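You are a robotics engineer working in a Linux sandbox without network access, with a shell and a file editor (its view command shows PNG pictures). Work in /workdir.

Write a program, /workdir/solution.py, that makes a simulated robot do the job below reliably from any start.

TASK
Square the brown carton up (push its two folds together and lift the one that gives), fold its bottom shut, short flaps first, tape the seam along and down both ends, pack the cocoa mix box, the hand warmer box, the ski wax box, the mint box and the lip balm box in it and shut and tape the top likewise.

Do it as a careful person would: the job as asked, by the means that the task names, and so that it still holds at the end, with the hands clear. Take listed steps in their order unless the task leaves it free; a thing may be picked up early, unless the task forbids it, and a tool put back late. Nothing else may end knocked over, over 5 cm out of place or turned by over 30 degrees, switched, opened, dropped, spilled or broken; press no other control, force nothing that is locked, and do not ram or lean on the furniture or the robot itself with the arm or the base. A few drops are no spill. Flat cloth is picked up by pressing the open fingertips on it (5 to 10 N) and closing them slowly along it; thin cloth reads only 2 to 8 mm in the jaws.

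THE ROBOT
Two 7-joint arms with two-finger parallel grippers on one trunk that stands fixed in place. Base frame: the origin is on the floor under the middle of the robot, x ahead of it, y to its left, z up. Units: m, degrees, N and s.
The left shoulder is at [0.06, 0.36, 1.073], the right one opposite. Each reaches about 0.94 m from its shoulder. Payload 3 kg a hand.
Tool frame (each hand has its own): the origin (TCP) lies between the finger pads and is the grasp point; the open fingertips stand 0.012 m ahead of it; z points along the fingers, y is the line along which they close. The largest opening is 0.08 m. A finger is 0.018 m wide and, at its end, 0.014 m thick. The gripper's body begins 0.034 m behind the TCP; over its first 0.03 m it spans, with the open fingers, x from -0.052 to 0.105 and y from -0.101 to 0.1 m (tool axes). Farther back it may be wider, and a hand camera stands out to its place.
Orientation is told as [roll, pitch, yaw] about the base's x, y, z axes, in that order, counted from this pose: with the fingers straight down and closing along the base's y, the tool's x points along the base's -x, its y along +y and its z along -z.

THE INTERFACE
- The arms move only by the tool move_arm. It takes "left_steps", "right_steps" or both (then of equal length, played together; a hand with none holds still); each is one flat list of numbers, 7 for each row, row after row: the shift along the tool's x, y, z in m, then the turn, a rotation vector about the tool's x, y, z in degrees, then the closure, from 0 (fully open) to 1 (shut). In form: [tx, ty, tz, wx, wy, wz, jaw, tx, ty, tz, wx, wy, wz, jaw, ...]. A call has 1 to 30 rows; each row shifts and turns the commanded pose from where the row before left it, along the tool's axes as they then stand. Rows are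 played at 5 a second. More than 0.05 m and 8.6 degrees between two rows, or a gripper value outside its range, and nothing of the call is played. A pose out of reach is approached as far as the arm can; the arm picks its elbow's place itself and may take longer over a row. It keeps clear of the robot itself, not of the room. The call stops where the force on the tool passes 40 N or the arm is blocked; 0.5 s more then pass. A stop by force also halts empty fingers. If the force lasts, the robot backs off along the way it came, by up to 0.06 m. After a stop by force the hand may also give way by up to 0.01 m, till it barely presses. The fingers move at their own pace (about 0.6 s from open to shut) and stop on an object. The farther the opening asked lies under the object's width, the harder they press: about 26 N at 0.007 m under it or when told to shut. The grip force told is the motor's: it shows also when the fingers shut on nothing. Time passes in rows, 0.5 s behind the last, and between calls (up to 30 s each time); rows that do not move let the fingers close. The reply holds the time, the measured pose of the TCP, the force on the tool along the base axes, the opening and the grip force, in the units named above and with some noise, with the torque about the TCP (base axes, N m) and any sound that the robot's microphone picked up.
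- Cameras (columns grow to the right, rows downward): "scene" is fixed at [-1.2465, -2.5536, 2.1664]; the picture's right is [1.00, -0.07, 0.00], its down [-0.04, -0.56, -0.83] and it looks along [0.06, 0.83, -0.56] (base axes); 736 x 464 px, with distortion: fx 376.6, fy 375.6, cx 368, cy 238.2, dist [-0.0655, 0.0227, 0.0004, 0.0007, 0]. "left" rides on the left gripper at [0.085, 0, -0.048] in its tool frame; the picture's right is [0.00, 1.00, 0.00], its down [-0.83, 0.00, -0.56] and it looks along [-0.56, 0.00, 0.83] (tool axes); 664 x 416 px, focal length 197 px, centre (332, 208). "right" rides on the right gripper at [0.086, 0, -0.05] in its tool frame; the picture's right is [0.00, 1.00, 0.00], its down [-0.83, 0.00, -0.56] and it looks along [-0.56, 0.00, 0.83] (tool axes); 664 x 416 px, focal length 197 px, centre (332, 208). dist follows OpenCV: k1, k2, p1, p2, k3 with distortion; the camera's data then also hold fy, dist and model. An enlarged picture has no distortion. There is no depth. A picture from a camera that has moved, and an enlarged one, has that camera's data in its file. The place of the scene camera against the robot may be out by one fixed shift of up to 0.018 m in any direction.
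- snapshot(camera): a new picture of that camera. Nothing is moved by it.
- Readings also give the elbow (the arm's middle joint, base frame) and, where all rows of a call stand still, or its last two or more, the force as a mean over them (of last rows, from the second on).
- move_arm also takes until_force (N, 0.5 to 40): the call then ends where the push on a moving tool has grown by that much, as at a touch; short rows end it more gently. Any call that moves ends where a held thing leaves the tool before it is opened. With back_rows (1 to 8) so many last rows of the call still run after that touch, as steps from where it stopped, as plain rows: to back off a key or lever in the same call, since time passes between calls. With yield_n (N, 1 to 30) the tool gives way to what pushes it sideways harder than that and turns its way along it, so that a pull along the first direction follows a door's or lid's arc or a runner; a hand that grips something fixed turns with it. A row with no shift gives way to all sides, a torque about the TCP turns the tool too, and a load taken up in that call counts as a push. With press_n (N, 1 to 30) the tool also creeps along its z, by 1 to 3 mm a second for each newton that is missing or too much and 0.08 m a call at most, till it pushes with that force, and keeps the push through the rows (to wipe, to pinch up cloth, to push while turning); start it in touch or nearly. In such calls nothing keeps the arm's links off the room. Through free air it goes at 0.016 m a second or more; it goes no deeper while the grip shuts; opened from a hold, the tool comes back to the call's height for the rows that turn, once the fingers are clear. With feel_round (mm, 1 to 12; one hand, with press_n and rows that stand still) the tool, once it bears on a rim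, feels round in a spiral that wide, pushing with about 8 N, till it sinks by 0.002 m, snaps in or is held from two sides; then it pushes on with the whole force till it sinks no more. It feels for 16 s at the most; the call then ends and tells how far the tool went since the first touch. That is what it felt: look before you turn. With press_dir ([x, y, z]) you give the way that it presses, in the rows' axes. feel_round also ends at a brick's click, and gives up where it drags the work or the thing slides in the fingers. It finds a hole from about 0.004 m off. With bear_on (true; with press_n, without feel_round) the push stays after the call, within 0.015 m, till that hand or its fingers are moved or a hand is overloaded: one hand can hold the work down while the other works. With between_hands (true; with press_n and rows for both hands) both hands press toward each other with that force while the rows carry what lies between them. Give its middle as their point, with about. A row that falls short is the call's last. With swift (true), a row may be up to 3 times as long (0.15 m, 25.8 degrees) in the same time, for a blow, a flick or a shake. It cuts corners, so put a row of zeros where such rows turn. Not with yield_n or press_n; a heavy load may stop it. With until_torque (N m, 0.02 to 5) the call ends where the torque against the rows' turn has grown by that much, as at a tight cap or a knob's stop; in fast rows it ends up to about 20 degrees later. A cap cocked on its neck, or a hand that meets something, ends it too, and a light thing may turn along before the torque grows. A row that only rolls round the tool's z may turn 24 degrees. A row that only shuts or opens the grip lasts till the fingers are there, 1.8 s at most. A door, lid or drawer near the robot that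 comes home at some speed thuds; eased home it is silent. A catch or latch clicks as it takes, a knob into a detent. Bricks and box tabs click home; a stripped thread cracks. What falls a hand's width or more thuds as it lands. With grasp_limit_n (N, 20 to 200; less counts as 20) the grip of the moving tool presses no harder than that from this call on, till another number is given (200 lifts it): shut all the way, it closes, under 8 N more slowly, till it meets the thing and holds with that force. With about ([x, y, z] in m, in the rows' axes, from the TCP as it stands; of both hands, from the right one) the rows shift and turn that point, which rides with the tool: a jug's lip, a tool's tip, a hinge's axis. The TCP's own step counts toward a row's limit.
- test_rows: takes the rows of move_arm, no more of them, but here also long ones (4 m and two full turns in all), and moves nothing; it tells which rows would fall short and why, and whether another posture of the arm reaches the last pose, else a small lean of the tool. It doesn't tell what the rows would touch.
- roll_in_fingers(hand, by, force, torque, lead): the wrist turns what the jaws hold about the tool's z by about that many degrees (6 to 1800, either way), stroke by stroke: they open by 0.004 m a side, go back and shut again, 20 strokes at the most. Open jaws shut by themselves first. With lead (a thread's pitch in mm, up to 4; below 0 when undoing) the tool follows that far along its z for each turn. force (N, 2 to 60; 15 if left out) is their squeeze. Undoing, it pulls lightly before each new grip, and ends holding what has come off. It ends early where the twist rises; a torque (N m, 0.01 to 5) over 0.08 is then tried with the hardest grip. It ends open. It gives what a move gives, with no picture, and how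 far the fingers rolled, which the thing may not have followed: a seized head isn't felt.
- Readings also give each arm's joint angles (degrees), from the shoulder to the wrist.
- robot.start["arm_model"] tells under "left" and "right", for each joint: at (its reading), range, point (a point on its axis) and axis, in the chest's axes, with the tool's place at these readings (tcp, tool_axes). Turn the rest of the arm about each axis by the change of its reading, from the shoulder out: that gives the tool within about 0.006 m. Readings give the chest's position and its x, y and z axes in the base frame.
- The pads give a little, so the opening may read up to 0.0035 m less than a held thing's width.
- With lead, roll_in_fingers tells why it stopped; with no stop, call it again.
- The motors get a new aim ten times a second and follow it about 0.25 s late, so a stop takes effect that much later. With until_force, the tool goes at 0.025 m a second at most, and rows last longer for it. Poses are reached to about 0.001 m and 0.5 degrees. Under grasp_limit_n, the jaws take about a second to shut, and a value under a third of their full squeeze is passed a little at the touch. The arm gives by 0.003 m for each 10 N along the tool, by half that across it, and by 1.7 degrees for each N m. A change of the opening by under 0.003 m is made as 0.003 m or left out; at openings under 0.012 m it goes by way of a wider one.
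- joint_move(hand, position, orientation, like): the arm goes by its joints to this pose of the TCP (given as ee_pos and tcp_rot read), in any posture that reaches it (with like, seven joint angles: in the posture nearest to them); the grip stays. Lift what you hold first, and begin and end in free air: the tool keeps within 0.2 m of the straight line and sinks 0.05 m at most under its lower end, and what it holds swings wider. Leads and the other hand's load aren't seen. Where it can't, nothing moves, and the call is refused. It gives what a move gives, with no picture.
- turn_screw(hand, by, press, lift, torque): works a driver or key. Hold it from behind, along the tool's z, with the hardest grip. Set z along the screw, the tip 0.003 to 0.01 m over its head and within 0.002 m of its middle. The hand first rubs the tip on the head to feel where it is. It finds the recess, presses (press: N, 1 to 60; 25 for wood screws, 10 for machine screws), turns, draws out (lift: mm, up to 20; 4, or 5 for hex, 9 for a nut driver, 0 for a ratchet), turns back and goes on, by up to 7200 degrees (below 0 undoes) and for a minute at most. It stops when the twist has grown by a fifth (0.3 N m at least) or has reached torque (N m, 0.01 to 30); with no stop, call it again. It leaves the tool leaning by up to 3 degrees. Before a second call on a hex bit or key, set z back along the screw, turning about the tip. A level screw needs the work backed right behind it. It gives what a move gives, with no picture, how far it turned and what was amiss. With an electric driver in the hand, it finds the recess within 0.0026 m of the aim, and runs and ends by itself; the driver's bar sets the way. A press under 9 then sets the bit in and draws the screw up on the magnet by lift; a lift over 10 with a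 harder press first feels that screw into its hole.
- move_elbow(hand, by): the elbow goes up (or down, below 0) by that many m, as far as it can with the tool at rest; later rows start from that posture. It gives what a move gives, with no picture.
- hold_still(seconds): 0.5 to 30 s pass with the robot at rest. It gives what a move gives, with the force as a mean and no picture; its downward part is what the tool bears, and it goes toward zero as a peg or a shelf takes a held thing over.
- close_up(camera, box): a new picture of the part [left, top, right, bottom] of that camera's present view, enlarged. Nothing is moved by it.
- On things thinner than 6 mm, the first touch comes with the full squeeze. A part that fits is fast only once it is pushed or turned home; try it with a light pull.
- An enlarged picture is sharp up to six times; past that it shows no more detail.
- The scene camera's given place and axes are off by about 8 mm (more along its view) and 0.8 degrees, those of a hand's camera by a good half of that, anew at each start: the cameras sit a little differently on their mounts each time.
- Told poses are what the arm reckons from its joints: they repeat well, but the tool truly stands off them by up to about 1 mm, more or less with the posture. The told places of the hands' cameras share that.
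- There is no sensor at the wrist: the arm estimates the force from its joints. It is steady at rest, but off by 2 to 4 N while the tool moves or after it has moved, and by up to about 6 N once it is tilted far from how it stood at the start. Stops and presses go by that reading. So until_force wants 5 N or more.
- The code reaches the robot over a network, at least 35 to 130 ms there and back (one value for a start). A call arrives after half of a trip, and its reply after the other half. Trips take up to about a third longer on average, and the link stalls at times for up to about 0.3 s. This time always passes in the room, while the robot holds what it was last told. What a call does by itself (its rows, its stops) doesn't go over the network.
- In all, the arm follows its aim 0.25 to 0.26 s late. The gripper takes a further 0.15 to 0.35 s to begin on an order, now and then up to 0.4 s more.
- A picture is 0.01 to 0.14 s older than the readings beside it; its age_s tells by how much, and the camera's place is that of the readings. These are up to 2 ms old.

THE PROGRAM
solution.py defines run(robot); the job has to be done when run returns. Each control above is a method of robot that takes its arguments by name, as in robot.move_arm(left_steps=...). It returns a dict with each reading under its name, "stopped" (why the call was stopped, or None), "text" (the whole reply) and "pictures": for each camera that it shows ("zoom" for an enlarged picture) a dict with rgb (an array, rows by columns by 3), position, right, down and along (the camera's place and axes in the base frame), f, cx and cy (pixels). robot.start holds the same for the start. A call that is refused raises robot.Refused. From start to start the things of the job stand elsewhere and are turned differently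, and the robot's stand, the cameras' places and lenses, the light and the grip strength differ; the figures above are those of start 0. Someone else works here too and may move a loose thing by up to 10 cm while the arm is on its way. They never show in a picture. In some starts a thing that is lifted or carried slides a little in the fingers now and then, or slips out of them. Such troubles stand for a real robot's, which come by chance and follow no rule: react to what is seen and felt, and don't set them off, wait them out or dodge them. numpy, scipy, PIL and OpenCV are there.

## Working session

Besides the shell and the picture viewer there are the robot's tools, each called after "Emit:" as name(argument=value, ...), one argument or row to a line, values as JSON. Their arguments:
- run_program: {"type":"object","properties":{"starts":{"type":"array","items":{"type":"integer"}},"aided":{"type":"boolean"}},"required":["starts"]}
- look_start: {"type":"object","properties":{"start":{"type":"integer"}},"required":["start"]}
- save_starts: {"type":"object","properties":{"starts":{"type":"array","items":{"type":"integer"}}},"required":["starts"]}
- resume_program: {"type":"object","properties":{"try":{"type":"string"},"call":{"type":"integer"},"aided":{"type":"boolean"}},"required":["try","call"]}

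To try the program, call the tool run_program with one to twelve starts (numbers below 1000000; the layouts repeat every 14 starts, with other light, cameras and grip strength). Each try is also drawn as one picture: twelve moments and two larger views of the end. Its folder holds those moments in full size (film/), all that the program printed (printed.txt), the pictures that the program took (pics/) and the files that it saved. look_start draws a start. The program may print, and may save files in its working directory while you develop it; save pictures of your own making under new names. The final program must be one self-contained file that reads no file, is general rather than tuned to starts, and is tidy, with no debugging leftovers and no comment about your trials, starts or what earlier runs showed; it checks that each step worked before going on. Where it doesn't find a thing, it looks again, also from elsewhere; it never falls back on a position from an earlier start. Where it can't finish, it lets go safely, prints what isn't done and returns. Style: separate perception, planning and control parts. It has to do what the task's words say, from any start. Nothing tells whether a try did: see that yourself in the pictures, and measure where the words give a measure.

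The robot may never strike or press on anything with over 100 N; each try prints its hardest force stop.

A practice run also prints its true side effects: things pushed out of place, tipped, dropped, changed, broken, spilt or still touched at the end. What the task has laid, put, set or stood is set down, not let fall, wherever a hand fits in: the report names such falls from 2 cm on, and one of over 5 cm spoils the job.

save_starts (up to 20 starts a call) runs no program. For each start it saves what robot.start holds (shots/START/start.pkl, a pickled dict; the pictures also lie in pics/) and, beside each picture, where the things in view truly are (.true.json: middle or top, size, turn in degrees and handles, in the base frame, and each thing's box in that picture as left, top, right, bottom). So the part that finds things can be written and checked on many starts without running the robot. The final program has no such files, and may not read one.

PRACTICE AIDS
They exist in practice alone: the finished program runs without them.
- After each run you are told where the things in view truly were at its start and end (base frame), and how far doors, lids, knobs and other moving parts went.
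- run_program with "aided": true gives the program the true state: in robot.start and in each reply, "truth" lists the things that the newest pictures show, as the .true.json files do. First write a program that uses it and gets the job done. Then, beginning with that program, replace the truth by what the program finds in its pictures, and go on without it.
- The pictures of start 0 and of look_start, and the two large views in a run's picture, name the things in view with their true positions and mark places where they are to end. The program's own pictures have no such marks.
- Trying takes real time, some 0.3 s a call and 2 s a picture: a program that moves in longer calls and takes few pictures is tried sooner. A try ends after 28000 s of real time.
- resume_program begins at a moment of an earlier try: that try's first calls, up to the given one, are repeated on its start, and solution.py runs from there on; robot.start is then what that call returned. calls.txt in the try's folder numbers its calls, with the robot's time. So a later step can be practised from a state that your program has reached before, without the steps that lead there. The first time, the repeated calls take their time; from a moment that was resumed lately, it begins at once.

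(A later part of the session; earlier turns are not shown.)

```bash
cd /workdir; wc -l src/*.py dev/*.py; cat dev/build.sh; cat src/1_geometry.py src/2_shapes.py
```

```text
   143 src/1_geometry.py
   167 src/2_shapes.py
    12 src/3_perception.py
   573 src/4_planning.py
    93 src/5_control.py
   501 src/6_job.py
   111 dev/base0.py
    13 dev/dv.py
    38 dev/kin.py
    24 dev/lay.py
    15 dev/m.py
    24 dev/overlay_exp.py
    77 dev/overlay_log.py
    62 dev/overlay_truth.py
    11 dev/overlay_zoom.py
    35 dev/plan_test.py
    25 dev/resume.py
   344 dev/steps.py
    16 dev/t1.py
    27 dev/t2.py
     8 dev/t3.py
    26 dev/t4.py
     8 dev/t5.py
    22 dev/tools.py
     8 dev/truth.py
  2383 total
#!/bin/bash
# build.sh [overlay ...]
cd /workdir; cat src/[1-6]_*.py > solution.py
for o in "$@"; do cat dev/overlay_$o.py >> solution.py; done
python3 -m py_compile solution.py && wc -l solution.py
"""Erects a flat carton, tapes its bottom, packs five boxes in it and tapes its top.

Parts: geometry, the shapes of the things, perception, planning, control, and the job that
ties them together. Units are metres, degrees, newtons and seconds.
"""

from dataclasses import dataclass, field, replace
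from functools import cached_property, lru_cache
from itertools import islice, product
from operator import itemgetter

import cv2
import numpy as np
from scipy.spatial.transform import Rotation


# ======================================================================================
# Geometry
# ======================================================================================

X, Y, Z = np.eye(3)
DOWN = np.diag([-1.0, 1.0, -1.0])  # a tool with its fingers down, closing along y
SIDE = {"left": 1, "right": -1}
CUBE = np.array(list(product((-0.5, 0.5), repeat=3)))
QUARTER_TURNS = np.round(Rotation.create_group("O").as_matrix())  # those that keep a cube


class Trouble(Exception):
    """A step did not go as planned."""


def sin(angle):
    return np.sin(np.radians(angle))


def cos(angle):
    return np.cos(np.radians(angle))


def unit(vector):
    return vector / np.linalg.norm(vector)


def bearing(vector):
    return np.degrees(np.arctan2(vector[1], vector[0]))


def nearest(angle, centre, period=360):
    """The angle that equals the given one but for whole periods and lies nearest centre."""
    return centre + (angle - centre + period / 2) % period - period / 2


def turn(vector):
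    """The matrix of a rotation vector."""
    return cv2.Rodrigues(np.radians(np.asarray(vector, float)))[0]


def turn_vector(matrix):
    return Rotation.from_matrix(matrix).as_rotvec(degrees=True)


def tool(yaw=0.0, pitch=0.0, roll=0.0):
    """A hand's orientation. With a positive pitch its camera sinks and its fingers lead."""
    return turn(yaw * Z) @ turn(-pitch * Y) @ turn(roll * X) @ DOWN


def swing_and_twist(orientation):
    """A hand's orientation as a tilt from straight down and a turn about its fingers."""
    axis = np.cross(-Z, orientation[:, 2])
    length = np.linalg.norm(axis)
    swing = axis / max(length, 1e-9) * bearing((-orientation[2, 2], length))
    return swing, bearing((turn(-swing) @ orientation @ DOWN)[:, 0])


class Pose:
    """A place p and an orientation R; for a hand also the gap of its jaws (None: as it is)."""

    def __init__(self, p=(0, 0, 0), R=np.eye(3), gap=None):
        self.p, self.R, self.gap = np.array(p, float), R, gap

    def __matmul__(self, other):
        if isinstance(other, Pose):
            return Pose(self.p + self.R @ other.p, self.R @ other.R, other.gap)
        return self.p + np.asarray(other) @ self.R.T

    def __add__(self, shift):
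        return Pose(self.p + shift, self.R, self.gap)

    @property
    def yaw(self):
        return bearing(self.R[:, 0])

    def inverse(self):
        return Pose(-self.p @ self.R, self.R.T)

    def with_gap(self, gap):
        return Pose(self.p, self.R, gap)

    def toward(self, goal, share):
        return Pose(self.p + share * (goal.p - self.p),
                    self.R @ turn(share * turn_vector(self.R.T @ goal.R)),
                    self.gap if goal.gap is None else goal.gap)

    def apart(self, other):
        """The distance and the angle to another pose."""
        return np.linalg.norm(other.p - self.p), np.linalg.norm(turn_vector(self.R.T @ other.R))


def level(x=0.0, y=0.0, z=0.0, yaw=0.0):
    return Pose((x, y, z), turn(yaw * Z))


class Block:
    """A cuboid, given by the pose of its middle and its size."""

    def __init__(self, pose, size):
        self.pose, self.size = pose, np.array(size, float)

    @classmethod
    def spanning(cls, *ranges):
        return cls(Pose(np.mean(ranges, axis=1)), np.ptp(ranges, axis=1))

    def placed(self, frame):
        return Block(frame @ self.pose, self.size)

    def corners(self):
        return self.pose @ (CUBE * self.size)

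    def surface(self, spacing=0.008):
        axes = [np.linspace(-0.5, 0.5, int(np.ceil(s / spacing)) + 1) for s in self.size]
        grid = np.stack(np.meshgrid(*axes), axis=-1).reshape(-1, 3)
        return self.pose @ (grid[np.abs(grid).max(axis=1) > 0.499] * self.size)

    def distance(self, points):
        """From each point to the block; negative inside it."""
        beyond = np.abs((points - self.pose.p) @ self.pose.R) - self.size / 2
        return np.linalg.norm(np.maximum(beyond, 0), axis=1) + np.minimum(beyond.max(axis=1), 0)


def clearance(points, blocks):
    return min((block.distance(points).min() for block in blocks), default=np.inf)


# ======================================================================================
# Shapes: the hand and the things of the job
# ======================================================================================

FULL_GAP = 0.08
TIP = 0.012  # the fingertips stand this far ahead of the TCP
FINGER_HALF = 0.009

CARD = 0.004
INNER_LENGTH, INNER_WIDTH = 0.2195, 0.1505
LONG_HINGE, SHORT_HINGE = 0.0505, 0.047  # from the carton's middle, along its tube
FLAP = 0.076
FLAT_SKEW = 88.0
LEFT, RIGHT, FAR, NEAR = range(4)  # the flaps of the upper end of a standing carton
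LONG_FLAPS, SHORT_FLAPS = [LEFT, RIGHT], [FAR, NEAR]

GOODS = {  # in packing order
    "cocoa mix box": ("blue", (0.105, 0.052, 0.036)),
    "hand warmer box": ("orange", (0.100, 0.052, 0.036)),
    "ski wax box": ("yellow", (0.095, 0.045, 0.028)),
    "mint box": ("green", (0.080, 0.046, 0.024)),
    "lip balm box": ("red", (0.075, 0.040, 0.022)),
}

GUN_AXIS_HEIGHT = 0.029  # of the gun's middle plane when it lies on the table
ROLLER_RADIUS = 0.012
ROLL_CENTRE, ROLL_RADIUS, ROLL_WIDTH = np.array([-0.106, 0.0595, 0]), 0.0535, 0.048
HANDLE = Block.spanning((-0.295, -0.163), (0.0215, 0.0435), (-0.015, 0.015))
GUN_HEAD = Block.spanning((-0.165, 0.012), (-0.012, 0.113), (-0.029, 0.029))


def finger_points(gap):
    """Points along the edges of both fingers, in the tool frame."""
    points = []
    for back in np.linspace(0, 0.046, 13):
        thickness = np.interp(back, [0.015, 0.032], [0.0145, 0.0265])
        half = FINGER_HALF + back / 30
        points += [(x * half, y * (gap / 2 + outer), TIP - back)
                   for x, y, outer in product((-1, 1), (-1, 1), (0, thickness))]
    return np.array(points)


@lru_cache(maxsize=None)
def palm_points():
    """Points on the hand's body, rear block, camera and wrist, in the tool frame."""
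    blocks = [(Block.spanning((-0.02, 0.02), (-0.102, 0.102), (-0.1, -0.034)), 0.011),
              (Block.spanning((-0.055, -0.02), (-0.016, 0.016), (-0.083, -0.047)), 0.012),
              (Block(Pose((0.0935, 0, -0.0688), turn(-25 * Y)), (0.028, 0.044, 0.025)), 0.012),
              (Block.spanning((0.02, 0.08), (-0.016, 0.016), (-0.09, -0.064)), 0.016),
              (Block.spanning((-0.05, 0.05), (-0.055, 0.055), (-0.26, -0.11)), 0.04)]
    return np.vstack([block.surface(spacing) for block, spacing in blocks])


def hand_points(pose):
    return pose @ np.vstack([finger_points(pose.gap), palm_points()])


@dataclass(frozen=True)
class Box:
    """One of the goods. Its pose is that of its middle, with x along its length."""
    name: str
    pose: Pose

    @property
    def size(self):
        return np.array(GOODS[self.name][1])

    def lies_flat(self):
        return abs(self.pose.R[2, 2]) > cos(8)

    def upright(self):
        """Its pose if it lay quite flat, with z up."""
        return level(*self.pose.p, self.pose.yaw)

    def blocks(self):
        return [Block(self.pose, self.size)]

    def parts(self):
        return [(GOODS[self.name][0], self.blocks()[0].corners())]


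@dataclass(frozen=True)
class Gun:
    """The tape gun. Its pose is that of its roller, with x pointing away from the handle."""
    pose: Pose
    name = "tape gun"

    def blocks(self):
        return [HANDLE.placed(self.pose), GUN_HEAD.placed(self.pose)]

    def parts(self):
        roll = [ROLL_CENTRE + (ROLL_RADIUS * cos(a), ROLL_RADIUS * sin(a), z * ROLL_WIDTH)
                for a in range(0, 360, 12) for z in (-0.5, 0.5)]
        return [("roll", self.pose @ roll), ("red", self.pose @ HANDLE.corners())]


@dataclass(frozen=True)
class Carton:
    """The carton. Its pose lies on the table under its middle, x pointing off the robot.

    It is "flat", "lying" on a short wall with its tube along x, or "standing" with its long
    walls along x. Flaps are 0 in line with their wall and 90 when shut; the first four are
    those of the upper (or farther) end.
    """
    pose: Pose
    stance: str
    skew: float = 0.0
    flaps: np.ndarray = field(default_factory=lambda: np.zeros(8))
    name = "carton"

    @cached_property
    def _panels(self):
        """The long walls, the short walls and the flaps, about the middle."""
        leaning = turn(self.skew * X) @ Z
        long, short, tube = {"flat": (Y, leaning, X), "lying": (leaning, Y, X),
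                             "standing": (X, turn(self.skew * Z) @ Y, Z)}[self.stance]
        pairs = ((long, INNER_LENGTH, short, INNER_WIDTH, LONG_HINGE),
                 (short, INNER_WIDTH, long, INNER_LENGTH, SHORT_HINGE))
        walls, flaps = [], [None] * 8
        for index, (pair, side) in enumerate(product(pairs, (1, -1))):
            run, length, other, spacing, hinge = pair
            out = side * unit(other - run * (other @ run))
            middle = side * other * spacing / 2 + out * CARD / 2
            walls.append(Block(Pose(middle, np.column_stack([run, out, tube])),
                               (length, CARD, 2 * hinge)))
            for number, end in ((index, tube), (index + 4, -tube)):
                along = end * cos(self.flaps[number]) - out * sin(self.flaps[number])
                axes = np.column_stack([run, np.cross(along, run), along])
                flaps[number] = Block(Pose(middle + end * hinge + along * FLAP / 2, axes),
                                      (length - CARD, CARD, FLAP))
        return walls + flaps

    @cached_property
    def middle(self):
        return self.pose + Z * -min(panel.corners()[:, 2].min() for panel in self._panels)

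    def blocks(self):
        return [panel.placed(self.middle) for panel in self._panels]

    def parts(self):
        return [("brown", block.corners()) for block in self.blocks()]

    def is_open(self):
        """Whether it stands on a shut end, ready to be packed."""
        return self.stance == "standing" and self.flaps[4:].min() > 45

    def bent(self, numbers, angles):
        flaps = self.flaps.copy()
        flaps[numbers] = angles
        return replace(self, flaps=flaps)


@dataclass
class Scene:
    """What is known of the table and of the things on it."""
    table: float
    carton: Carton
    gun: Gun
    loose: dict  # the boxes on the table, by name
    packed: dict = field(default_factory=dict)  # those in the carton, in its frame

    def blocks(self, without=()):
        things = [self.carton, self.gun, *self.loose.values(),
                  *(Box(name, self.carton.pose @ box.pose) for name, box in self.packed.items())]
        return [b for thing in things if thing.name not in without for b in thing.blocks()]
```

```bash
cd /workdir; cat src/5_control.py src/3_perception.py
```

```text
# ======================================================================================
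# Control
# ======================================================================================

class Arms:
    """Plays paths of hand poses on the robot and keeps its latest readings."""

    MAX_ROWS = 30

    def __init__(self, robot):
        self.robot = robot
        self.reading = dict(robot.start)
        self.aim = {hand: self.pose(hand) for hand in SIDE}  # the commanded poses
        self.heard = ""

    def pose(self, hand):
        angles = Rotation.from_euler("xyz", self.reading[hand + "_tcp_rot"], degrees=True)
        return Pose(self.reading[hand + "_ee_pos"], angles.as_matrix() @ DOWN,
                    min(self.reading[hand + "_grip_width"], FULL_GAP))

    def twist(self, hand):
        """The hand's twist, counted through whole turns as its last joint has made them."""
        last_joint = self.reading[hand + "_joint angles"][6]
        return nearest(swing_and_twist(self.pose(hand).R)[1], SIDE[hand] * last_joint)

    def force(self, hand):
        return np.array(self.reading[hand + "_force"])

    def resync(self, hand):
        self.aim[hand] = self.pose(hand).with_gap(self.aim[hand].gap)

    def note(self, reply):
        self.reading.update(reply)
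        self.heard += "".join(line for line in reply["text"].splitlines() if "heard" in line)
        return reply

    def wait(self, seconds):
        self.note(self.robot.hold_still(seconds=seconds))

    def move(self, paths, step=0.008, swing=5.0, **options):
        """Follows paths in rows of at most this step and swing. Tells if a touch ended it,
        where until_force asks for one; any other stop is a Trouble."""
        rows, aims = self._rows(paths, step, swing)
        for first in range(0, len(aims), self.MAX_ROWS):
            last = min(first + self.MAX_ROWS, len(aims))
            steps = {hand + "_steps": np.ravel(rows[hand][first:last]).tolist() for hand in paths}
            reply = self.note(self.robot.move_arm(**steps, **options))
            self.aim.update(aims[last - 1])
            short = [hand for hand in paths if f"{hand} hand out of reach" in reply["text"]]
            missed = [hand for hand in short if self.pose(hand).apart(self.aim[hand])[0] > 0.012]
            for hand in SIDE if reply["stopped"] else paths if "press_n" in options else short:
                self.resync(hand)  # a stop eases both hands off
            if reply["stopped"]:
                if "as much as was asked" in reply["stopped"]:
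                    return True
                raise Trouble(reply["stopped"])
            if missed:
                raise Trouble(f"the {missed[0]} arm cannot reach a pose")
        return False

    def grip(self, hand, gap, **options):
        self.move({hand: [self.aim[hand].with_gap(gap)]}, **options)

    def press(self, hand, direction, force, most, step=0.002):
        """Feels forward, from at least two steps off, until the hand pushes with a force
        or has gone as far as it may. Gives how far it went."""
        start, pushes = self.aim[hand], []
        for gone in np.arange(step, most + step / 2, step):
            self.move({hand: [start + gone * direction] * 4})  # still rows give a mean force
            pushes.append(-self.force(hand) @ direction)
            if len(pushes) > 2 and pushes[-1] - np.mean(pushes[:2]) > force:
                break
        return gone

    def _rows(self, paths, step, swing):
        """The rows for move_arm by hand, and the commanded poses after each row."""
        rows, aims = {hand: [] for hand in paths}, []
        now = {hand: self.aim[hand] for hand in paths}
        for leg in zip(*paths.values()):
            starts, goals = now, dict(zip(paths, leg))
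            count = max(np.divide(starts[hand].apart(goal), (step, swing)).max()
                        for hand, goal in goals.items())
            count = max(int(np.ceil(count - 1e-6)), 1)
            for share in np.arange(1, count + 1) / count:
                after = {hand: starts[hand].toward(goal, share) for hand, goal in goals.items()}
                for hand, pose in after.items():
                    change = now[hand].inverse() @ pose
                    rows[hand].append([*change.p, *turn_vector(change.R), 1 - pose.gap / FULL_GAP])
                aims.append(after)
                now = after
        return rows, aims


# ======================================================================================
# Perception
# ======================================================================================

class Eyes:
    def __init__(self, robot):
        self.robot = robot

    def look(self, *hands):
        return [self.robot.snapshot(camera=hand)["pictures"][hand] for hand in hands]
```

```bash
cd /workdir; cat src/4_planning.py
```

```text
# ======================================================================================
# Planning: paths are lists of hand poses, by hand
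# ======================================================================================

SHOULDER = np.array([0.06, 0.36, 1.073])
WORK_PLACE = (0.66, -0.06)  # where both arms can work on the carton
WORK_YAW = -15.0
WORK_AREA = ((0.555, 0.92), (-0.5, 0.42))  # x and y within which boxes may be laid
SPREAD = -68.0  # about where the long flaps stay once they have been spread

SEAM_END = INNER_LENGTH / 2 + CARD
TAPE_DOWN = 0.058  # how far the tape runs down the end walls
FAR_SLOPE, NEAR_SLOPE = 103.0, 27.0  # of the gun on these walls
GUN_READY = (0.1, 0.09, 90.0, -0.25)  # the key at which the gun comes and goes

# Two stacks of boxes, askew so that the fingers find room: middle and yaw in the carton.
FAR_STACK, NEAR_STACK = (0.043, -0.008, 27.0), (-0.046, 0.013, 207.0)
STACKS = dict(zip(GOODS, (FAR_STACK, FAR_STACK, NEAR_STACK, NEAR_STACK, NEAR_STACK)))
FLOOR, RIM = 2 * CARD - 0.001, LONG_HINGE + SHORT_HINGE - 0.002  # inside, over the table
PICK_PLAY, RELEASE_PLAY = 0.022, 0.008  # of the jaws round a box
GRASP_DEPTH = 0.004  # of the TCP under a box's top


def placed(frame, paths):
    return {hand: [frame @ pose for pose in path] for hand, path in paths.items()}


def part(paths, start, stop=None):
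    return {hand: path[start:stop] for hand, path in paths.items()}


def work_pose(table):
    return level(*WORK_PLACE, table, WORK_YAW)


# ---- Reach and ways through free air ----

def wrist_twist(hand, orientation):
    """The twist of an orientation, within the turn that this hand's last joint has."""
    return nearest(swing_and_twist(orientation)[1], -45 * SIDE[hand])


def in_reach(hand, pose):
    fingers = pose.R[:, 2]
    arm = pose.p - 0.207 * fingers - SHOULDER * (1, SIDE[hand], 1)
    along = arm @ fingers
    stretch = np.hypot(along, np.linalg.norm(arm - along * fingers) - 0.088)
    last_joint = SIDE[hand] * (wrist_twist(hand, pose.R) - bearing(arm))
    outward = fingers @ unit(arm * (1, 1, 0))  # the wrist cannot bend far up close to the robot
    return outward < stretch < 0.712 and -203 < last_joint < 112


def transit(scene, starts, twists, goals, load=None):
    """Up, across and down again, as low as is safe. A load is given in the tool frame."""
    ends = {hand: (swing_and_twist(starts[hand].R)[0], swing_and_twist(goal.R)[0],
                   twists[hand], wrist_twist(hand, goal.R)) for hand, goal in goals.items()}
    count = 1 + int(max(max(starts[hand].apart(goals[hand])[0] / 0.035,
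                            np.hypot(np.linalg.norm(s1 - s0), t1 - t0) / 7)
                        for hand, (s0, s1, t0, t1) in ends.items()))
    blocks = scene.blocks(without=[load.name] if load else [])
    carried = [block.surface(0.02) for block in load.blocks()] if load else []
    paths = {}
    for hand, (s0, s1, t0, t1) in ends.items():
        start, goal = starts[hand], goals[hand]
        gap = start.gap if goal.gap is None else goal.gap
        way = [Pose(start.p + k * (goal.p - start.p),
                    turn(s0 + k * (s1 - s0)) @ tool(t0 + k * (t1 - t0)), gap)
               for k in np.linspace(0, 1, count + 1)]
        clouds = [np.vstack([hand_points(pose), *(pose @ c for c in carried)]) for pose in way]
        for floor in scene.table + np.arange(0.075, 0.3, 0.025):
            lifts = [max(floor - cloud[:, 2].min(), 0) * Z for cloud in clouds]
            if clearance(np.vstack([c + up for c, up in zip(clouds, lifts)]), blocks) > 0.025:
                break
        way = [pose + up for pose, up in zip(way, lifts)]
        paths[hand] = [way[0].with_gap(None), *way[1:], goal]
    return paths


def parked(hand, table):
    return Pose((0.56, WORK_PLACE[1] + 0.34 * SIDE[hand], table + 0.34), tool(), FULL_GAP)


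def carton_viewpoints(carton):
    """Both hands above the carton, one to each side of it."""
    frame = level(*carton.pose.p, WORK_YAW / 2)
    return {hand: frame @ Pose((-0.07, 0.17 * side, 0.35), tool(0, -4, -12 * side), FULL_GAP)
            for hand, side in SIDE.items()}


def lookouts(scene):
    """One after another, poses of both hands from which to look over the table."""
    yield carton_viewpoints(scene.carton)
    for x, y, yaw in ((0.58, 0.36, 0), (0.72, 0.3, 50), (0.76, 0.2, 100)):
        yield {hand: Pose((x, WORK_PLACE[1] + side * y, scene.table + 0.33),
                          tool(-side * yaw), FULL_GAP) for hand, side in SIDE.items()}


# ---- Squaring the carton up and turning it over ----

def squaring_start(carton):
    """The fingers come down beside both folds; the right ones then push the carton home."""
    left = Pose((0, 0.198, 0.014), tool(-90), 0.04)
    right = Pose((0, -0.203, 0.015), turn(20 * X) @ tool(-90), 0.04)
    return placed(carton.pose, {"left": [left + 0.08 * Z, left, left],
                                "right": [right + 0.08 * Z, right, right + 0.03 * Y]})


def squaring(carton, left, right):
    """From the hands' poses at the folds: lift the right fold and fold past square; then
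    ease back to square; then leave."""
    left, right = carton.pose.inverse() @ left, carton.pose.inverse() @ right
    hinge = np.array([0, left.p[1] - 0.234, 0.003])

    def folds(opening, lift, left_tilt, right_tilt, play, shift):
        at_left = hinge + 0.222 * (Y * cos(lift) + Z * sin(lift)) + shift * Y
        at_right = hinge + 0.151 * (Z * sin(opening - lift) - Y * cos(opening - lift)) + shift * Y
        across = unit(at_left - at_right)
        return (Pose(at_left + play * across, turn(-left_tilt * X)),
                Pose(at_right + (0.003 - play) * across, turn(right_tilt * X)))

    def follow(keys):
        keys = np.array(keys)
        steps = [folds(*(a + (b - a) * k / 4)) for a, b in zip(keys, keys[1:]) for k in range(1, 5)]
        return {"left": [fold @ hold_left for fold, _ in steps],
                "right": [fold @ hold_right for _, fold in steps]}

    hold_left = folds(2, 0, 0, 20, 0, 0)[0].inverse() @ left.with_gap(None)
    hold_right = folds(2, 0, 0, 20, 0.003, 0)[1].inverse() @ right.with_gap(None)
    over = follow([(2, 0, 0, 20, 0, 0), (2, 0, 0, 20, -0.005, 0), (15, 0, 0, 20, -0.006, 0),
                   (30, 0, 0, 20, -0.006, 0), (50, 0, 0, 15, -0.004, 0), (70, 14, 15, 20, 0, 0),
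                   (90, 25, 28, 22, 0, 0), (120, 40, 35, 25, 0, 0), (133, 48, 42, 32, 0, 0)])
    back = follow([(133, 48, 42, 32, 0, 0), (133, 48, 42, 32, 0, 0.06), (120, 52, 32, 36, 0, 0.06),
                   (105, 58, 14, 42, 0, 0.06), (92, 66, 0, 48, 0, 0.06), (84, 74, 0, 54, 0, 0.06)])
    left, right = back["left"][-1], back["right"][-1]
    back["left"] += [left] * 8
    back["right"] += [right + -0.002 * k * Y for k in range(1, 9)]
    leave = {"left": [left + 0.04 * Y, left + 0.08 * Y],
             "right": [right + (0, -0.04, 0.02), right + (0, -0.07, 0.12)]}
    squared = Carton(carton.pose + carton.pose.R @ Y * (hinge[1] - 0.0155), "lying")
    return [placed(carton.pose, paths) for paths in (over, back, leave)], squared


def wall_grip(frame, spot, roll, slant, reach):
    """Both hands' fingertips on the long walls, each at reach from the carton's middle."""
    up = turn(roll * Y) @ Z
    poses = {}
    for hand, side in SIDE.items():
        fingers = -side * Y * cos(slant) - up * sin(slant)
        back = up * cos(slant) - side * Y * sin(slant)
        axes = np.column_stack([back, np.cross(fingers, back), fingers])
        out = reach + TIP * cos(slant) + FINGER_HALF * sin(slant)
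        poses[hand] = frame @ Pose(np.add(spot, side * out * Y), axes, 0.06)
    return poses


def turning_over(carton, table):
    """Grip the carton by its long walls, tip it a quarter turn away from the robot and set
    it down at the work place. Gives the stages with their step lengths, and the result."""
    flaps, bottom_shut = carton.flaps, carton.flaps.max() > 45
    if carton.stance == "standing":
        result = Carton(work_pose(table) @ Pose(0.015 * X), "lying", 0, flaps)
        spot, roll, slants = (-0.035, 0, 0.012), -45, (8, 8)
    else:
        result = Carton(work_pose(table), "standing", 0, np.roll(flaps, 4))
        spot, roll, slants = (((-0.033, 0, 0.04), -85, (8, 15)) if bottom_shut
                              else ((0, 0, 0.055), -85, (5, 8)))
    touch = INNER_WIDTH / 2 + CARD
    squeeze = touch - 0.0095
    start, end = carton.middle, result.middle
    raised, over = (pose + (table + 0.19 - pose.p[2]) * Z for pose in (start, end))
    leaning = 0.1 * abs(sin(carton.skew))  # walls that lean are set straight by the grip
    end = end @ Pose(0.001 * Z, turn(90 * Y))

    def grips(frames, reach, shares):
        poses = [wall_grip(frame, spot, roll, np.interp(share, (0, 1), slants), reach)
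                 for frame, share in zip(frames, shares)]
        return {hand: [pose[hand] for pose in poses] for hand in SIDE}

    shares = np.linspace(0, 1, 11)
    swing = [raised.toward(over, k) @ Pose(R=turn(90 * k * Y)) for k in shares]
    stages = [(grips([start + 0.03 * Z], touch + leaning + 0.045, [0]), 0.02),
              (grips([start], touch + leaning + 0.012, [0]), 0.012),
              (grips([start], touch, [0]), 0.004),
              (grips([start], squeeze, [0]), 0.002),
              (grips(swing, squeeze, shares), 0.015),
              (grips([end], squeeze, [1]), 0.008),
              (grips([end], touch + 0.02, [1]), 0.004),
              (grips([end + 0.05 * Z], touch + 0.07, [1]), 0.02)]
    return stages, result


# ---- Folding the flaps of the upper end ----

def long_hinge(side):
    return np.array([0, side * (INNER_WIDTH + CARD) / 2, LONG_HINGE]), -side * Y


def short_hinge(side):
    return np.array([side * (INNER_LENGTH + CARD) / 2, 0, SHORT_HINGE]), -side * X


def on_flap(hinge, angle, radius, orientation, gap, face=1, finger=0):
    """The pose in which the fingers (or just one, by its side) bear on a flap at a radius
    from its hinge: on its outer face, or with face -1 on its inner one."""
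    point, inward = hinge
    along = Z * cos(angle) + inward * sin(angle)
    normal = face * (Z * sin(angle) - inward * cos(angle))
    points = finger_points(gap)
    if finger:
        points = points[points[:, 1] * finger > 0]
    tip = points[points[:, 2] > TIP - 1e-4].mean(axis=0)
    points = (points - tip) @ orientation.T
    sunk = (points[radius + points @ along < FLAP] @ normal).min()
    return Pose(point + radius * along + (CARD / 2 - sunk) * normal - orientation @ tip,
                orientation, gap)


def spreading(carton):
    """Each hand straddles a long flap and bends it outward, to make room for the hands."""
    keys = [(0, 30, 0.055), (-15, 30, 0.055), (-30, 30, 0.055), (-45, 25, 0.052), (-60, 20, 0.05),
            (-75, 10, 0.045), (-90, 0, 0.04), (-105, 0, 0.04), (-120, 0, 0.04), (-130, 0, 0.04)]
    paths = {}
    for (hand, side), now in zip(SIDE.items(), carton.flaps[LONG_FLAPS]):
        def at(angle, lean, radius):
            return on_flap(long_hinge(side), angle, radius, tool(roll=-side * lean), FULL_GAP,
                           face=-1, finger=-side)
        way = [at(*key) for key in keys]
        entry = way[0] + -side * (0.008 + FLAP * sin(max(now, 0))) * Y
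        paths[hand] = [entry + (0, 0.02 * side, 0.08), entry + 0.05 * Z, entry, *way,
                       way[-1] + 0.12 * Z]
    return placed(carton.middle, paths)


def folding_short(carton):
    """The left hand folds the near short flap and the right hand the far one."""
    keys = [(0, 0.055), (15, 0.055), (30, 0.055), (45, 0.052), (60, 0.048), (75, 0.04),
            (90, 0.036), (108, 0.036)]
    paths = {}
    for hand, end, pitch, now in (("left", -1, 30, carton.flaps[NEAR]),
                                  ("right", 1, 0, carton.flaps[FAR])):
        way = [on_flap(short_hinge(end), angle, radius, tool(pitch=pitch), 0.02)
               for angle, radius in keys]
        entry = way[0] + end * (0.012 - FLAP * sin(min(now, 0))) * X
        paths[hand] = [entry + 0.07 * Z, entry, *way, way[-1] + 0.1 * Z]
    return placed(carton.middle, paths)


def holding_short(carton):
    """The right hand's open fingers hold both short flaps down: over, down, and away."""
    down = Pose((0, -0.02, SHORT_HINGE + CARD / 2 + TIP - 0.004),
                turn(8 * X) @ tool(90), FULL_GAP)
    way = [down + 0.075 * Z, down, down + (0, -0.01, 0.085), down + (0, -0.15, 0.1)]
    return placed(carton.middle, {"right": way})


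def folding_long(carton, hand):
    """Shut fingers come under a spread long flap, fold it and press it down; then away."""
    side = SIDE[hand]
    keys = np.array([(-90, 48, 0.064), (-60, 55, 0.06), (-15, 55, 0.06), (45, 55, 0.049),
                     (75, 60, 0.044), (100, 60, 0.042)])
    first = np.clip(carton.flaps[LEFT if side > 0 else RIGHT] - 8, -88, -15)
    way = [on_flap(long_hinge(side), angle, np.interp(angle, keys[:, 0], keys[:, 2]),
                   tool(roll=-side * np.interp(angle, keys[:, 0], keys[:, 1])), 0.0)
           for angle in np.linspace(first, 100, 14)]
    entry = way[0] + 0.035 * side * Y
    path = [entry + (0, 0.02 * side, 0.07), entry, *way, way[-1] + (0, 0.04 * side, 0.06)]
    return placed(carton.middle, {hand: path})


def holding_seam(carton):
    """The left hand's two fingers shut both long flaps at the seam's near end."""
    top = np.array([-0.075, 0, LONG_HINGE + CARD / 2 + TIP * cos(40) + FINGER_HALF * sin(40)])
    keys = ((0.1, 0.08), (0.045, 0.08), (0.03, 0.07), (0.015, 0.06), (0.005, 0.055),
            (-0.008, 0.055))
    way = [Pose(top + height * Z, tool(pitch=40), gap) for height, gap in keys]
    return placed(carton.middle, {"left": way})


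def holding_beside_seam(carton):
    """From there the left hand goes over to holding the carton beside the seam; then away."""
    start = carton.middle.inverse() @ holding_seam(carton)["left"][-1]
    down = on_flap(long_hinge(1), 90, 0.022, tool(roll=-55), 0.0)
    way = [start + (-0.01, 0, 0.05), (start + (0, 0.12, 0.06)).with_gap(0.0),
           down + (0, 0.05, 0.04), down + 0.015 * Z, down + -0.006 * Z, down + (0, 0.03, 0.08)]
    return placed(carton.middle, {"left": way})


# ---- Taping ----

def gun_grasp(gun):
    """On the handle, just behind the roll, on which the hand's body comes to rest."""
    return gun.pose @ Pose((-0.178, HANDLE.pose.p[1], -0.012), tool(pitch=10), 0.048)


def gun_at(carton, along, height, slope, aside=0.0):
    """The gun's pose for a key: its roller's place along the seam and over it, its slope.

    The roller lays tape while the gun stands at 10 to 125 degrees to a face; at about 135
    the blade cuts.
    """
    return carton.middle @ Pose((along, aside, LONG_HINGE + CARD / 2 + height),
                                turn(slope * Y) @ turn(90 * X))


def to_far_wall():
    return [(SEAM_END + 0.035, 0.08, FAR_SLOPE), (SEAM_END + 0.035, -TAPE_DOWN, FAR_SLOPE),
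            (SEAM_END + ROLLER_RADIUS + 0.008, -TAPE_DOWN, FAR_SLOPE)]


def over_far_edge(along):
    """From where the roller presses on the far wall, up and on to just over the seam."""
    edge = SEAM_END - 0.004
    arc = [(edge + (along - edge) * cos(angle), 0.014 * sin(angle) - 0.002, FAR_SLOPE)
           for angle in (0, 20, 45, 70)]
    return [*arc, (SEAM_END - 0.012, 0.013, 95), (SEAM_END - 0.02, 0.019, 85)]


def along_seam(height):
    """At the height at which the roller presses: the far half, and the near half with the
    way over the edge to just before the near wall."""
    arc = [(0.002 - SEAM_END - 0.014 * sin(angle), (height + 0.002) * cos(angle) - 0.002,
            48 - angle / 6) for angle in (0, 25, 50, 75)]
    return ([(SEAM_END - 0.05, height, 75), (SEAM_END - 0.09, height, 75)],
            [(0.06 - SEAM_END, height, 65), (0.01 - SEAM_END, height, 52), *arc,
             (-SEAM_END - ROLLER_RADIUS - 0.007, -0.012, NEAR_SLOPE)])


def down_near_wall(along):
    """From where the roller presses on the near wall: down, the cut, and away."""
    return ([(along, -TAPE_DOWN, NEAR_SLOPE)], [(along, -TAPE_DOWN, 53)],
            [(-SEAM_END - 0.045, -TAPE_DOWN, 53), (-SEAM_END - 0.045, 0.07, 53), (0, 0.07, 75)])


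# ---- Packing: all in the frame of the carton ----

def slots(packed, name):
    """The places where a box would lie firm and under the rim, the usual one first. Each is
    the pose of the middle of its underside, with x pointing to the nearer end wall."""
    size = np.array(GOODS[name][1])
    usual_x, usual_y, usual_yaw = STACKS[name]
    others = np.vstack([box.blocks()[0].surface(0.005) for box in packed.values()] or [[0, 0, -1]])
    steps = product(np.arange(-0.12, 0.121, 0.006), np.arange(-0.048, 0.05, 0.006),
                    (0, -27, -54, 27, 63))
    for dx, dy, dyaw in sorted(steps, key=lambda step: np.hypot(*step[:2]) + abs(step[2]) / 2000):
        x = usual_x + dx
        floor = level(x, usual_y + dy, FLOOR, nearest(usual_yaw + dyaw, 180 * (x < 0), 180))
        if (np.abs(floor @ (CUBE * size))[:, :2] > (INNER_LENGTH / 2, INNER_WIDTH / 2)).any():
            continue
        points = floor.inverse() @ others
        under = points[(np.abs(points[:, :2]) < size[:2] / 2 + 0.001).all(axis=1)]
        height = under[:, 2].max(initial=0)
        support = under[under[:, 2] > height - 0.005, :2]
        firm = height == 0 or min(*support.max(axis=0), *-support.min(axis=0)) > 0.008
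        if firm and FLOOR + height + size[2] < RIM:
            yield floor + height * Z


def setting_down(packed, slot, held):
    """The best pose in which to let go of a box that is held at a pose in the tool frame,
    and how far it would then still be above its slot.

    The hand is wider than the carton and stops at its rim. A box that has to go deeper is
    therefore tilted, so that one end touches down, and settles about that edge.
    """
    length, width, height = held.size
    panels = Carton(Pose(), "standing").bent([4, 5, 6, 7], 90).blocks()
    walls = panels[:4] + [panels[4 + number] for number in SHORT_FLAPS]
    others = [box.blocks()[0] for box in packed.values()]
    beside = [block for block in others if block.corners()[:, 2].max() > slot.p[2] + 0.006]
    skin = held.blocks()[0].surface(0.012)
    options = [(np.inf, None, np.inf)]
    for pitch in (10, 5, 15, 0, 20):
        box = Pose(R=tool(pitch=pitch)) @ held.pose
        end = -1 if box.R[2, 0] > 0 else 1
        edge = box @ (end * length / 2, 0, -height / 2)
        pose = slot @ Pose(end * length / 2 * X - edge, tool(pitch=pitch), width + RELEASE_PLAY)
        if clearance(pose @ skin, walls + beside) < 0.001:
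            continue
        cloud = hand_points(pose)
        for short in np.arange(-0.002, 0.02, 0.002):
            way = np.vstack([cloud + (short + up) * Z for up in (0, 0.025, 0.05)])
            if clearance(way, walls + others) > 0.004:
                tilt = np.degrees(np.arcsin(abs(box.R[2, 0])))
                options.append((short + tilt * 4e-5, pose + short * Z, short))
                break
    return min(options, key=lambda option: option[0])[1:]


def slot_and_grips(packed, name):
    """A slot for a box, and the hand's poses on it from which it can be set down there."""
    length, width, height = GOODS[name][1]
    choices = [(0, -lean) for lean in (0, -10, 10, -20)]
    choices += [(length / 2 - 0.016, -lean) for lean in (0, 10, 18, 25, 31, 37)]
    for slot in islice(slots(packed, name), 200):
        ranked = []
        for offset, pitch in choices:
            grip = Pose((offset, 0, height / 2 - GRASP_DEPTH), tool(pitch=pitch), width + PICK_PLAY)
            short = setting_down(packed, slot, Box(name, grip.inverse()))[1]
            if short < 0.012:
                ranked.append((short + 5e-5 * abs(pitch) + 0.02 * offset, grip))
        if ranked:
            return slot, [grip for _, grip in sorted(ranked, key=lambda entry: entry[0])]
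    raise Trouble(f"there is no place for the {name} in the carton")


@lru_cache(maxsize=None)
def usual_grips():
    """By name, the grips that the boxes need if all of them go where they usually do."""
    packed, grips = {}, {}
    for name, (_, size) in GOODS.items():
        slot, grips[name] = slot_and_grips(packed, name)
        packed[name] = Box(name, slot + size[2] / 2 * Z)
    return grips


def is_inside(box):
    low, high = np.sort(box.blocks()[0].corners(), axis=0)[[0, -1]]
    return (np.maximum(-low, high) < (SEAM_END + 0.004, INNER_WIDTH / 2 + 0.008, RIM + 0.004)).all()


# ---- Grasping a box ----

def is_free(scene, box, hand, pose, blocks, margin):
    """Whether a hand can come straight down to a pose at a box, and stays over the work."""
    if not all(in_reach(hand, pose + up * Z) for up in (0, 0.12)):
        return False
    cloud = hand_points(pose)
    farthest = max(WORK_AREA[0][1], box.blocks()[0].corners()[:, 0].max() + 0.015)
    return (cloud[:, 2].min() > scene.table + 0.002
            and (cloud[:, 0] - 0.4 * (cloud[:, 2] - scene.table)).max() < farthest
            and all(clearance(cloud + up * Z, blocks) > margin for up in (0, 0.03, 0.06, 0.1)))


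def hand_for(point):
    return "left" if point[1] > WORK_PLACE[1] else "right"


def grasp_to_pack(scene, box, grips, margin=0.004):
    """The best free one of these grips: the hand's pose, and the box in its tool frame."""
    if not box.lies_flat():
        return None
    blocks = scene.blocks(without=[box.name])
    for grip, half_turn in product(grips, (0, 180)):
        pose = box.upright() @ level(yaw=half_turn) @ grip
        if is_free(scene, box, hand_for(box.pose.p), pose, blocks, margin):
            return pose, Box(box.name, grip.inverse())
    return None


# ---- Moving a box to where it is out of the way and can be grasped ----

def any_grasps(scene, box):
    """The free grasps of a box that lies on any face, the plainest first: the hand's pose,
    and the box in its tool frame once the jaws have turned it into line."""
    blocks, options = scene.blocks(without=[box.name]), []
    for frame in QUARTER_TURNS:
        length, width, height = np.abs(box.size @ frame)
        if (box.pose.R @ frame)[2, 2] < 0.7 or width > FULL_GAP - PICK_PLAY:
            continue
        for end, pitch, askew in product((0, 1, -1), range(-45, 46, 15), (0, 13, -13, 25, -25)):
            spot = (end * max(length / 2 - 0.016, 0), 0, height / 2 - GRASP_DEPTH)
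            gap = min((width + 2 * FINGER_HALF * abs(sin(askew))) / cos(askew) + PICK_PLAY, FULL_GAP)
            grasp, grip = (Pose(R=frame) @ Pose(spot, tool(yaw, pitch), gap) for yaw in (askew, 0))
            options.append((20 * abs(end) + abs(pitch) + 3 * abs(askew), box.pose @ grasp, grip))
    for _, grasp, grip in sorted(options, key=lambda option: option[0]):
        if (is_free(scene, box, hand_for(box.pose.p), grasp, blocks, 0.005)
                and clearance(grasp @ palm_points(), box.blocks()) > 0.005):
            yield grasp, Box(box.name, grip.inverse())


def laying_down(scene, hand, held, old, is_good):
    """The hand's pose that lays its box at a good place near its old one, on the same face.
    For a box that does not lie flat, a place is good where it can be pushed over."""
    stance = max(QUARTER_TURNS, key=lambda frame: frame[2] @ old.R[2])
    gap = np.abs(held.pose.R[1]) @ held.size + PICK_PLAY
    blocks = scene.blocks(without=[held.name])
    skin = Block(Pose(), held.size).surface(0.012)
    (near, far), (right, left) = WORK_AREA
    places = [level(x, y, scene.table + np.abs(stance[2]) @ held.size / 2, yaw) @ Pose(R=stance)
              for x in np.arange(near + 0.035, far - 0.08, 0.025)
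              for y in np.arange(right, left, 0.025) if hand_for((x, y)) == hand
              for yaw in range(0, 360, 30)]
    for place in sorted(places, key=lambda pose: np.linalg.norm(pose.p - old.p)):
        box, points = Box(held.name, place), place @ skin
        release = (place @ held.pose.inverse()).with_gap(min(gap, FULL_GAP))
        if (points[:, 0].min() > near and in_reach(hand, release)
                and clearance(points, blocks) > 0.02
                and is_free(scene, box, hand, release, blocks, 0.008)
                and (is_good(box) if box.lies_flat() else toppling(scene, box))):
            return release
    return None


def grasp_to_move(scene, box, is_good):
    """A grasp from which a box can be laid down at a good place, or None."""
    hand = hand_for(box.pose.p)
    return next(((grasp, held) for grasp, held in islice(any_grasps(scene, box), 6)
                 if laying_down(scene, hand, held, grasp @ held.pose, is_good)), None)


def toppling(scene, box):
    """For a box on its side or end: the fingertips' way that pushes it over, or None."""
    if abs(box.pose.R[2, 2]) > sin(8):
        return None
    hand, blocks = hand_for(box.pose.p), scene.blocks(without=[box.name])
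    thickness, height = box.size[2], np.abs(box.pose.R[2]) @ box.size
    for pitch, side, half_turn in product((0, 20, -20), (1, -1), (0, 180)):
        heading = bearing(side * box.pose.R[:, 2])
        edge = level(*box.pose.p[:2], scene.table, heading) @ Pose(thickness / 2 * X)
        fallen = Box(box.name, edge @ Pose(R=turn(90 * Y)) @ edge.inverse() @ box.pose)
        fingers = Pose(R=tool(half_turn, pitch), gap=0.02)
        lead = max((fingers @ (x, 0, TIP) for x in (FINGER_HALF, -FINGER_HALF)), key=X.dot)
        touches = [turn(angle * Y) @ (-thickness, 0, height - 0.009) for angle in range(0, 51, 10)]
        way = [edge @ (fingers + (touch - lead)) for touch in [touches[0] - 0.02 * X, *touches]]
        skin = fallen.blocks()[0].surface()
        if (clearance(skin, blocks) > 0.012 and skin[:, 0].min() > WORK_AREA[0][0]
                and skin[:, 0].max() < WORK_AREA[0][1]
                and all(is_free(scene, box, hand, pose, blocks, 0.006) for pose in way[::3])):
            return way
    return None


def fingers_on(scene, box, shift, blocks):
    """A hand's pose with its fingertips on a box, from which it can go on by a shift."""
    length, width, height = box.size
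    for pitch, yaw in product((0, 30, 40), (90, 270, 60, 120, 240, 300, 0, 180, 30, 150, 210, 330)):
        span = min(length / max(abs(sin(yaw)), 1e-3), width / max(abs(cos(yaw)), 1e-3))
        grip = Pose((height / 2 + TIP * cos(pitch) + FINGER_HALF * sin(pitch)) * Z,
                    tool(yaw, pitch), max(span - 0.048, 0.012))
        grip += np.multiply(grip.p - grip @ (FINGER_HALF * (pitch > 0), 0, TIP), (1, 1, 0))
        pose = box.upright() @ grip
        if all(is_free(scene, box, hand_for(box.pose.p), pose + share * shift, blocks, 0.008)
               for share in (0, 0.5, 1)):
            return pose
    return None


def dragging(scene, box):
    """For a box that cannot be grasped: the hand's pose on its top, and the shortest shift
    that takes it well out to where it can be; or None."""
    blocks = scene.blocks(without=[box.name])
    skin = box.blocks()[0].surface(0.012)
    room = min(clearance(skin, blocks) - 0.001, 0.006)
    for distance, heading in product((0.03, 0.045, 0.06, 0.09, 0.12, 0.15), range(0, 360, 10)):
        shift = distance * turn(heading * Z) @ X
        way = np.vstack([skin + share * shift for share in np.linspace(0, 1, 8)])
        if (box.lies_flat() and way[:, 0].min() > WORK_AREA[0][0] and clearance(way, blocks) > room
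                and all(any(any_grasps(scene, Box(box.name, box.pose + share * shift)))
                        for share in (0.8, 1))):
            pose = fingers_on(scene, box, shift, blocks)
            if pose:
                return pose, shift
    return None


def packing_scene(scene, name):
    """The table as it will be when a box's turn to be packed has come."""
    carton = Carton(work_pose(scene.table), "standing").bent([4, 5, 6, 7], 90)
    later = list(GOODS)[list(GOODS).index(name):]
    return Scene(scene.table, carton.bent(LONG_FLAPS, SPREAD), scene.gun,
                 {other: box for other, box in scene.loose.items() if other in later})


def needed_room(scene):
    """Points just over the table that the hands and the carton will pass through."""
    clouds = [Block(work_pose(scene.table), (0.3, 0.2, 0.02)).surface(0.015)]
    if scene.carton.stance == "flat":
        start = squaring_start(scene.carton)
        home = start["right"][1].toward(start["right"][2], 0.3)
        for paths in (start, *squaring(scene.carton, start["left"][1], home)[0]):
            clouds += [hand_points(pose.with_gap(0.04)) for path in paths.values() for pose in path]
    points = np.vstack(clouds)
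    return points[points[:, 2] < scene.table + 0.06]
```

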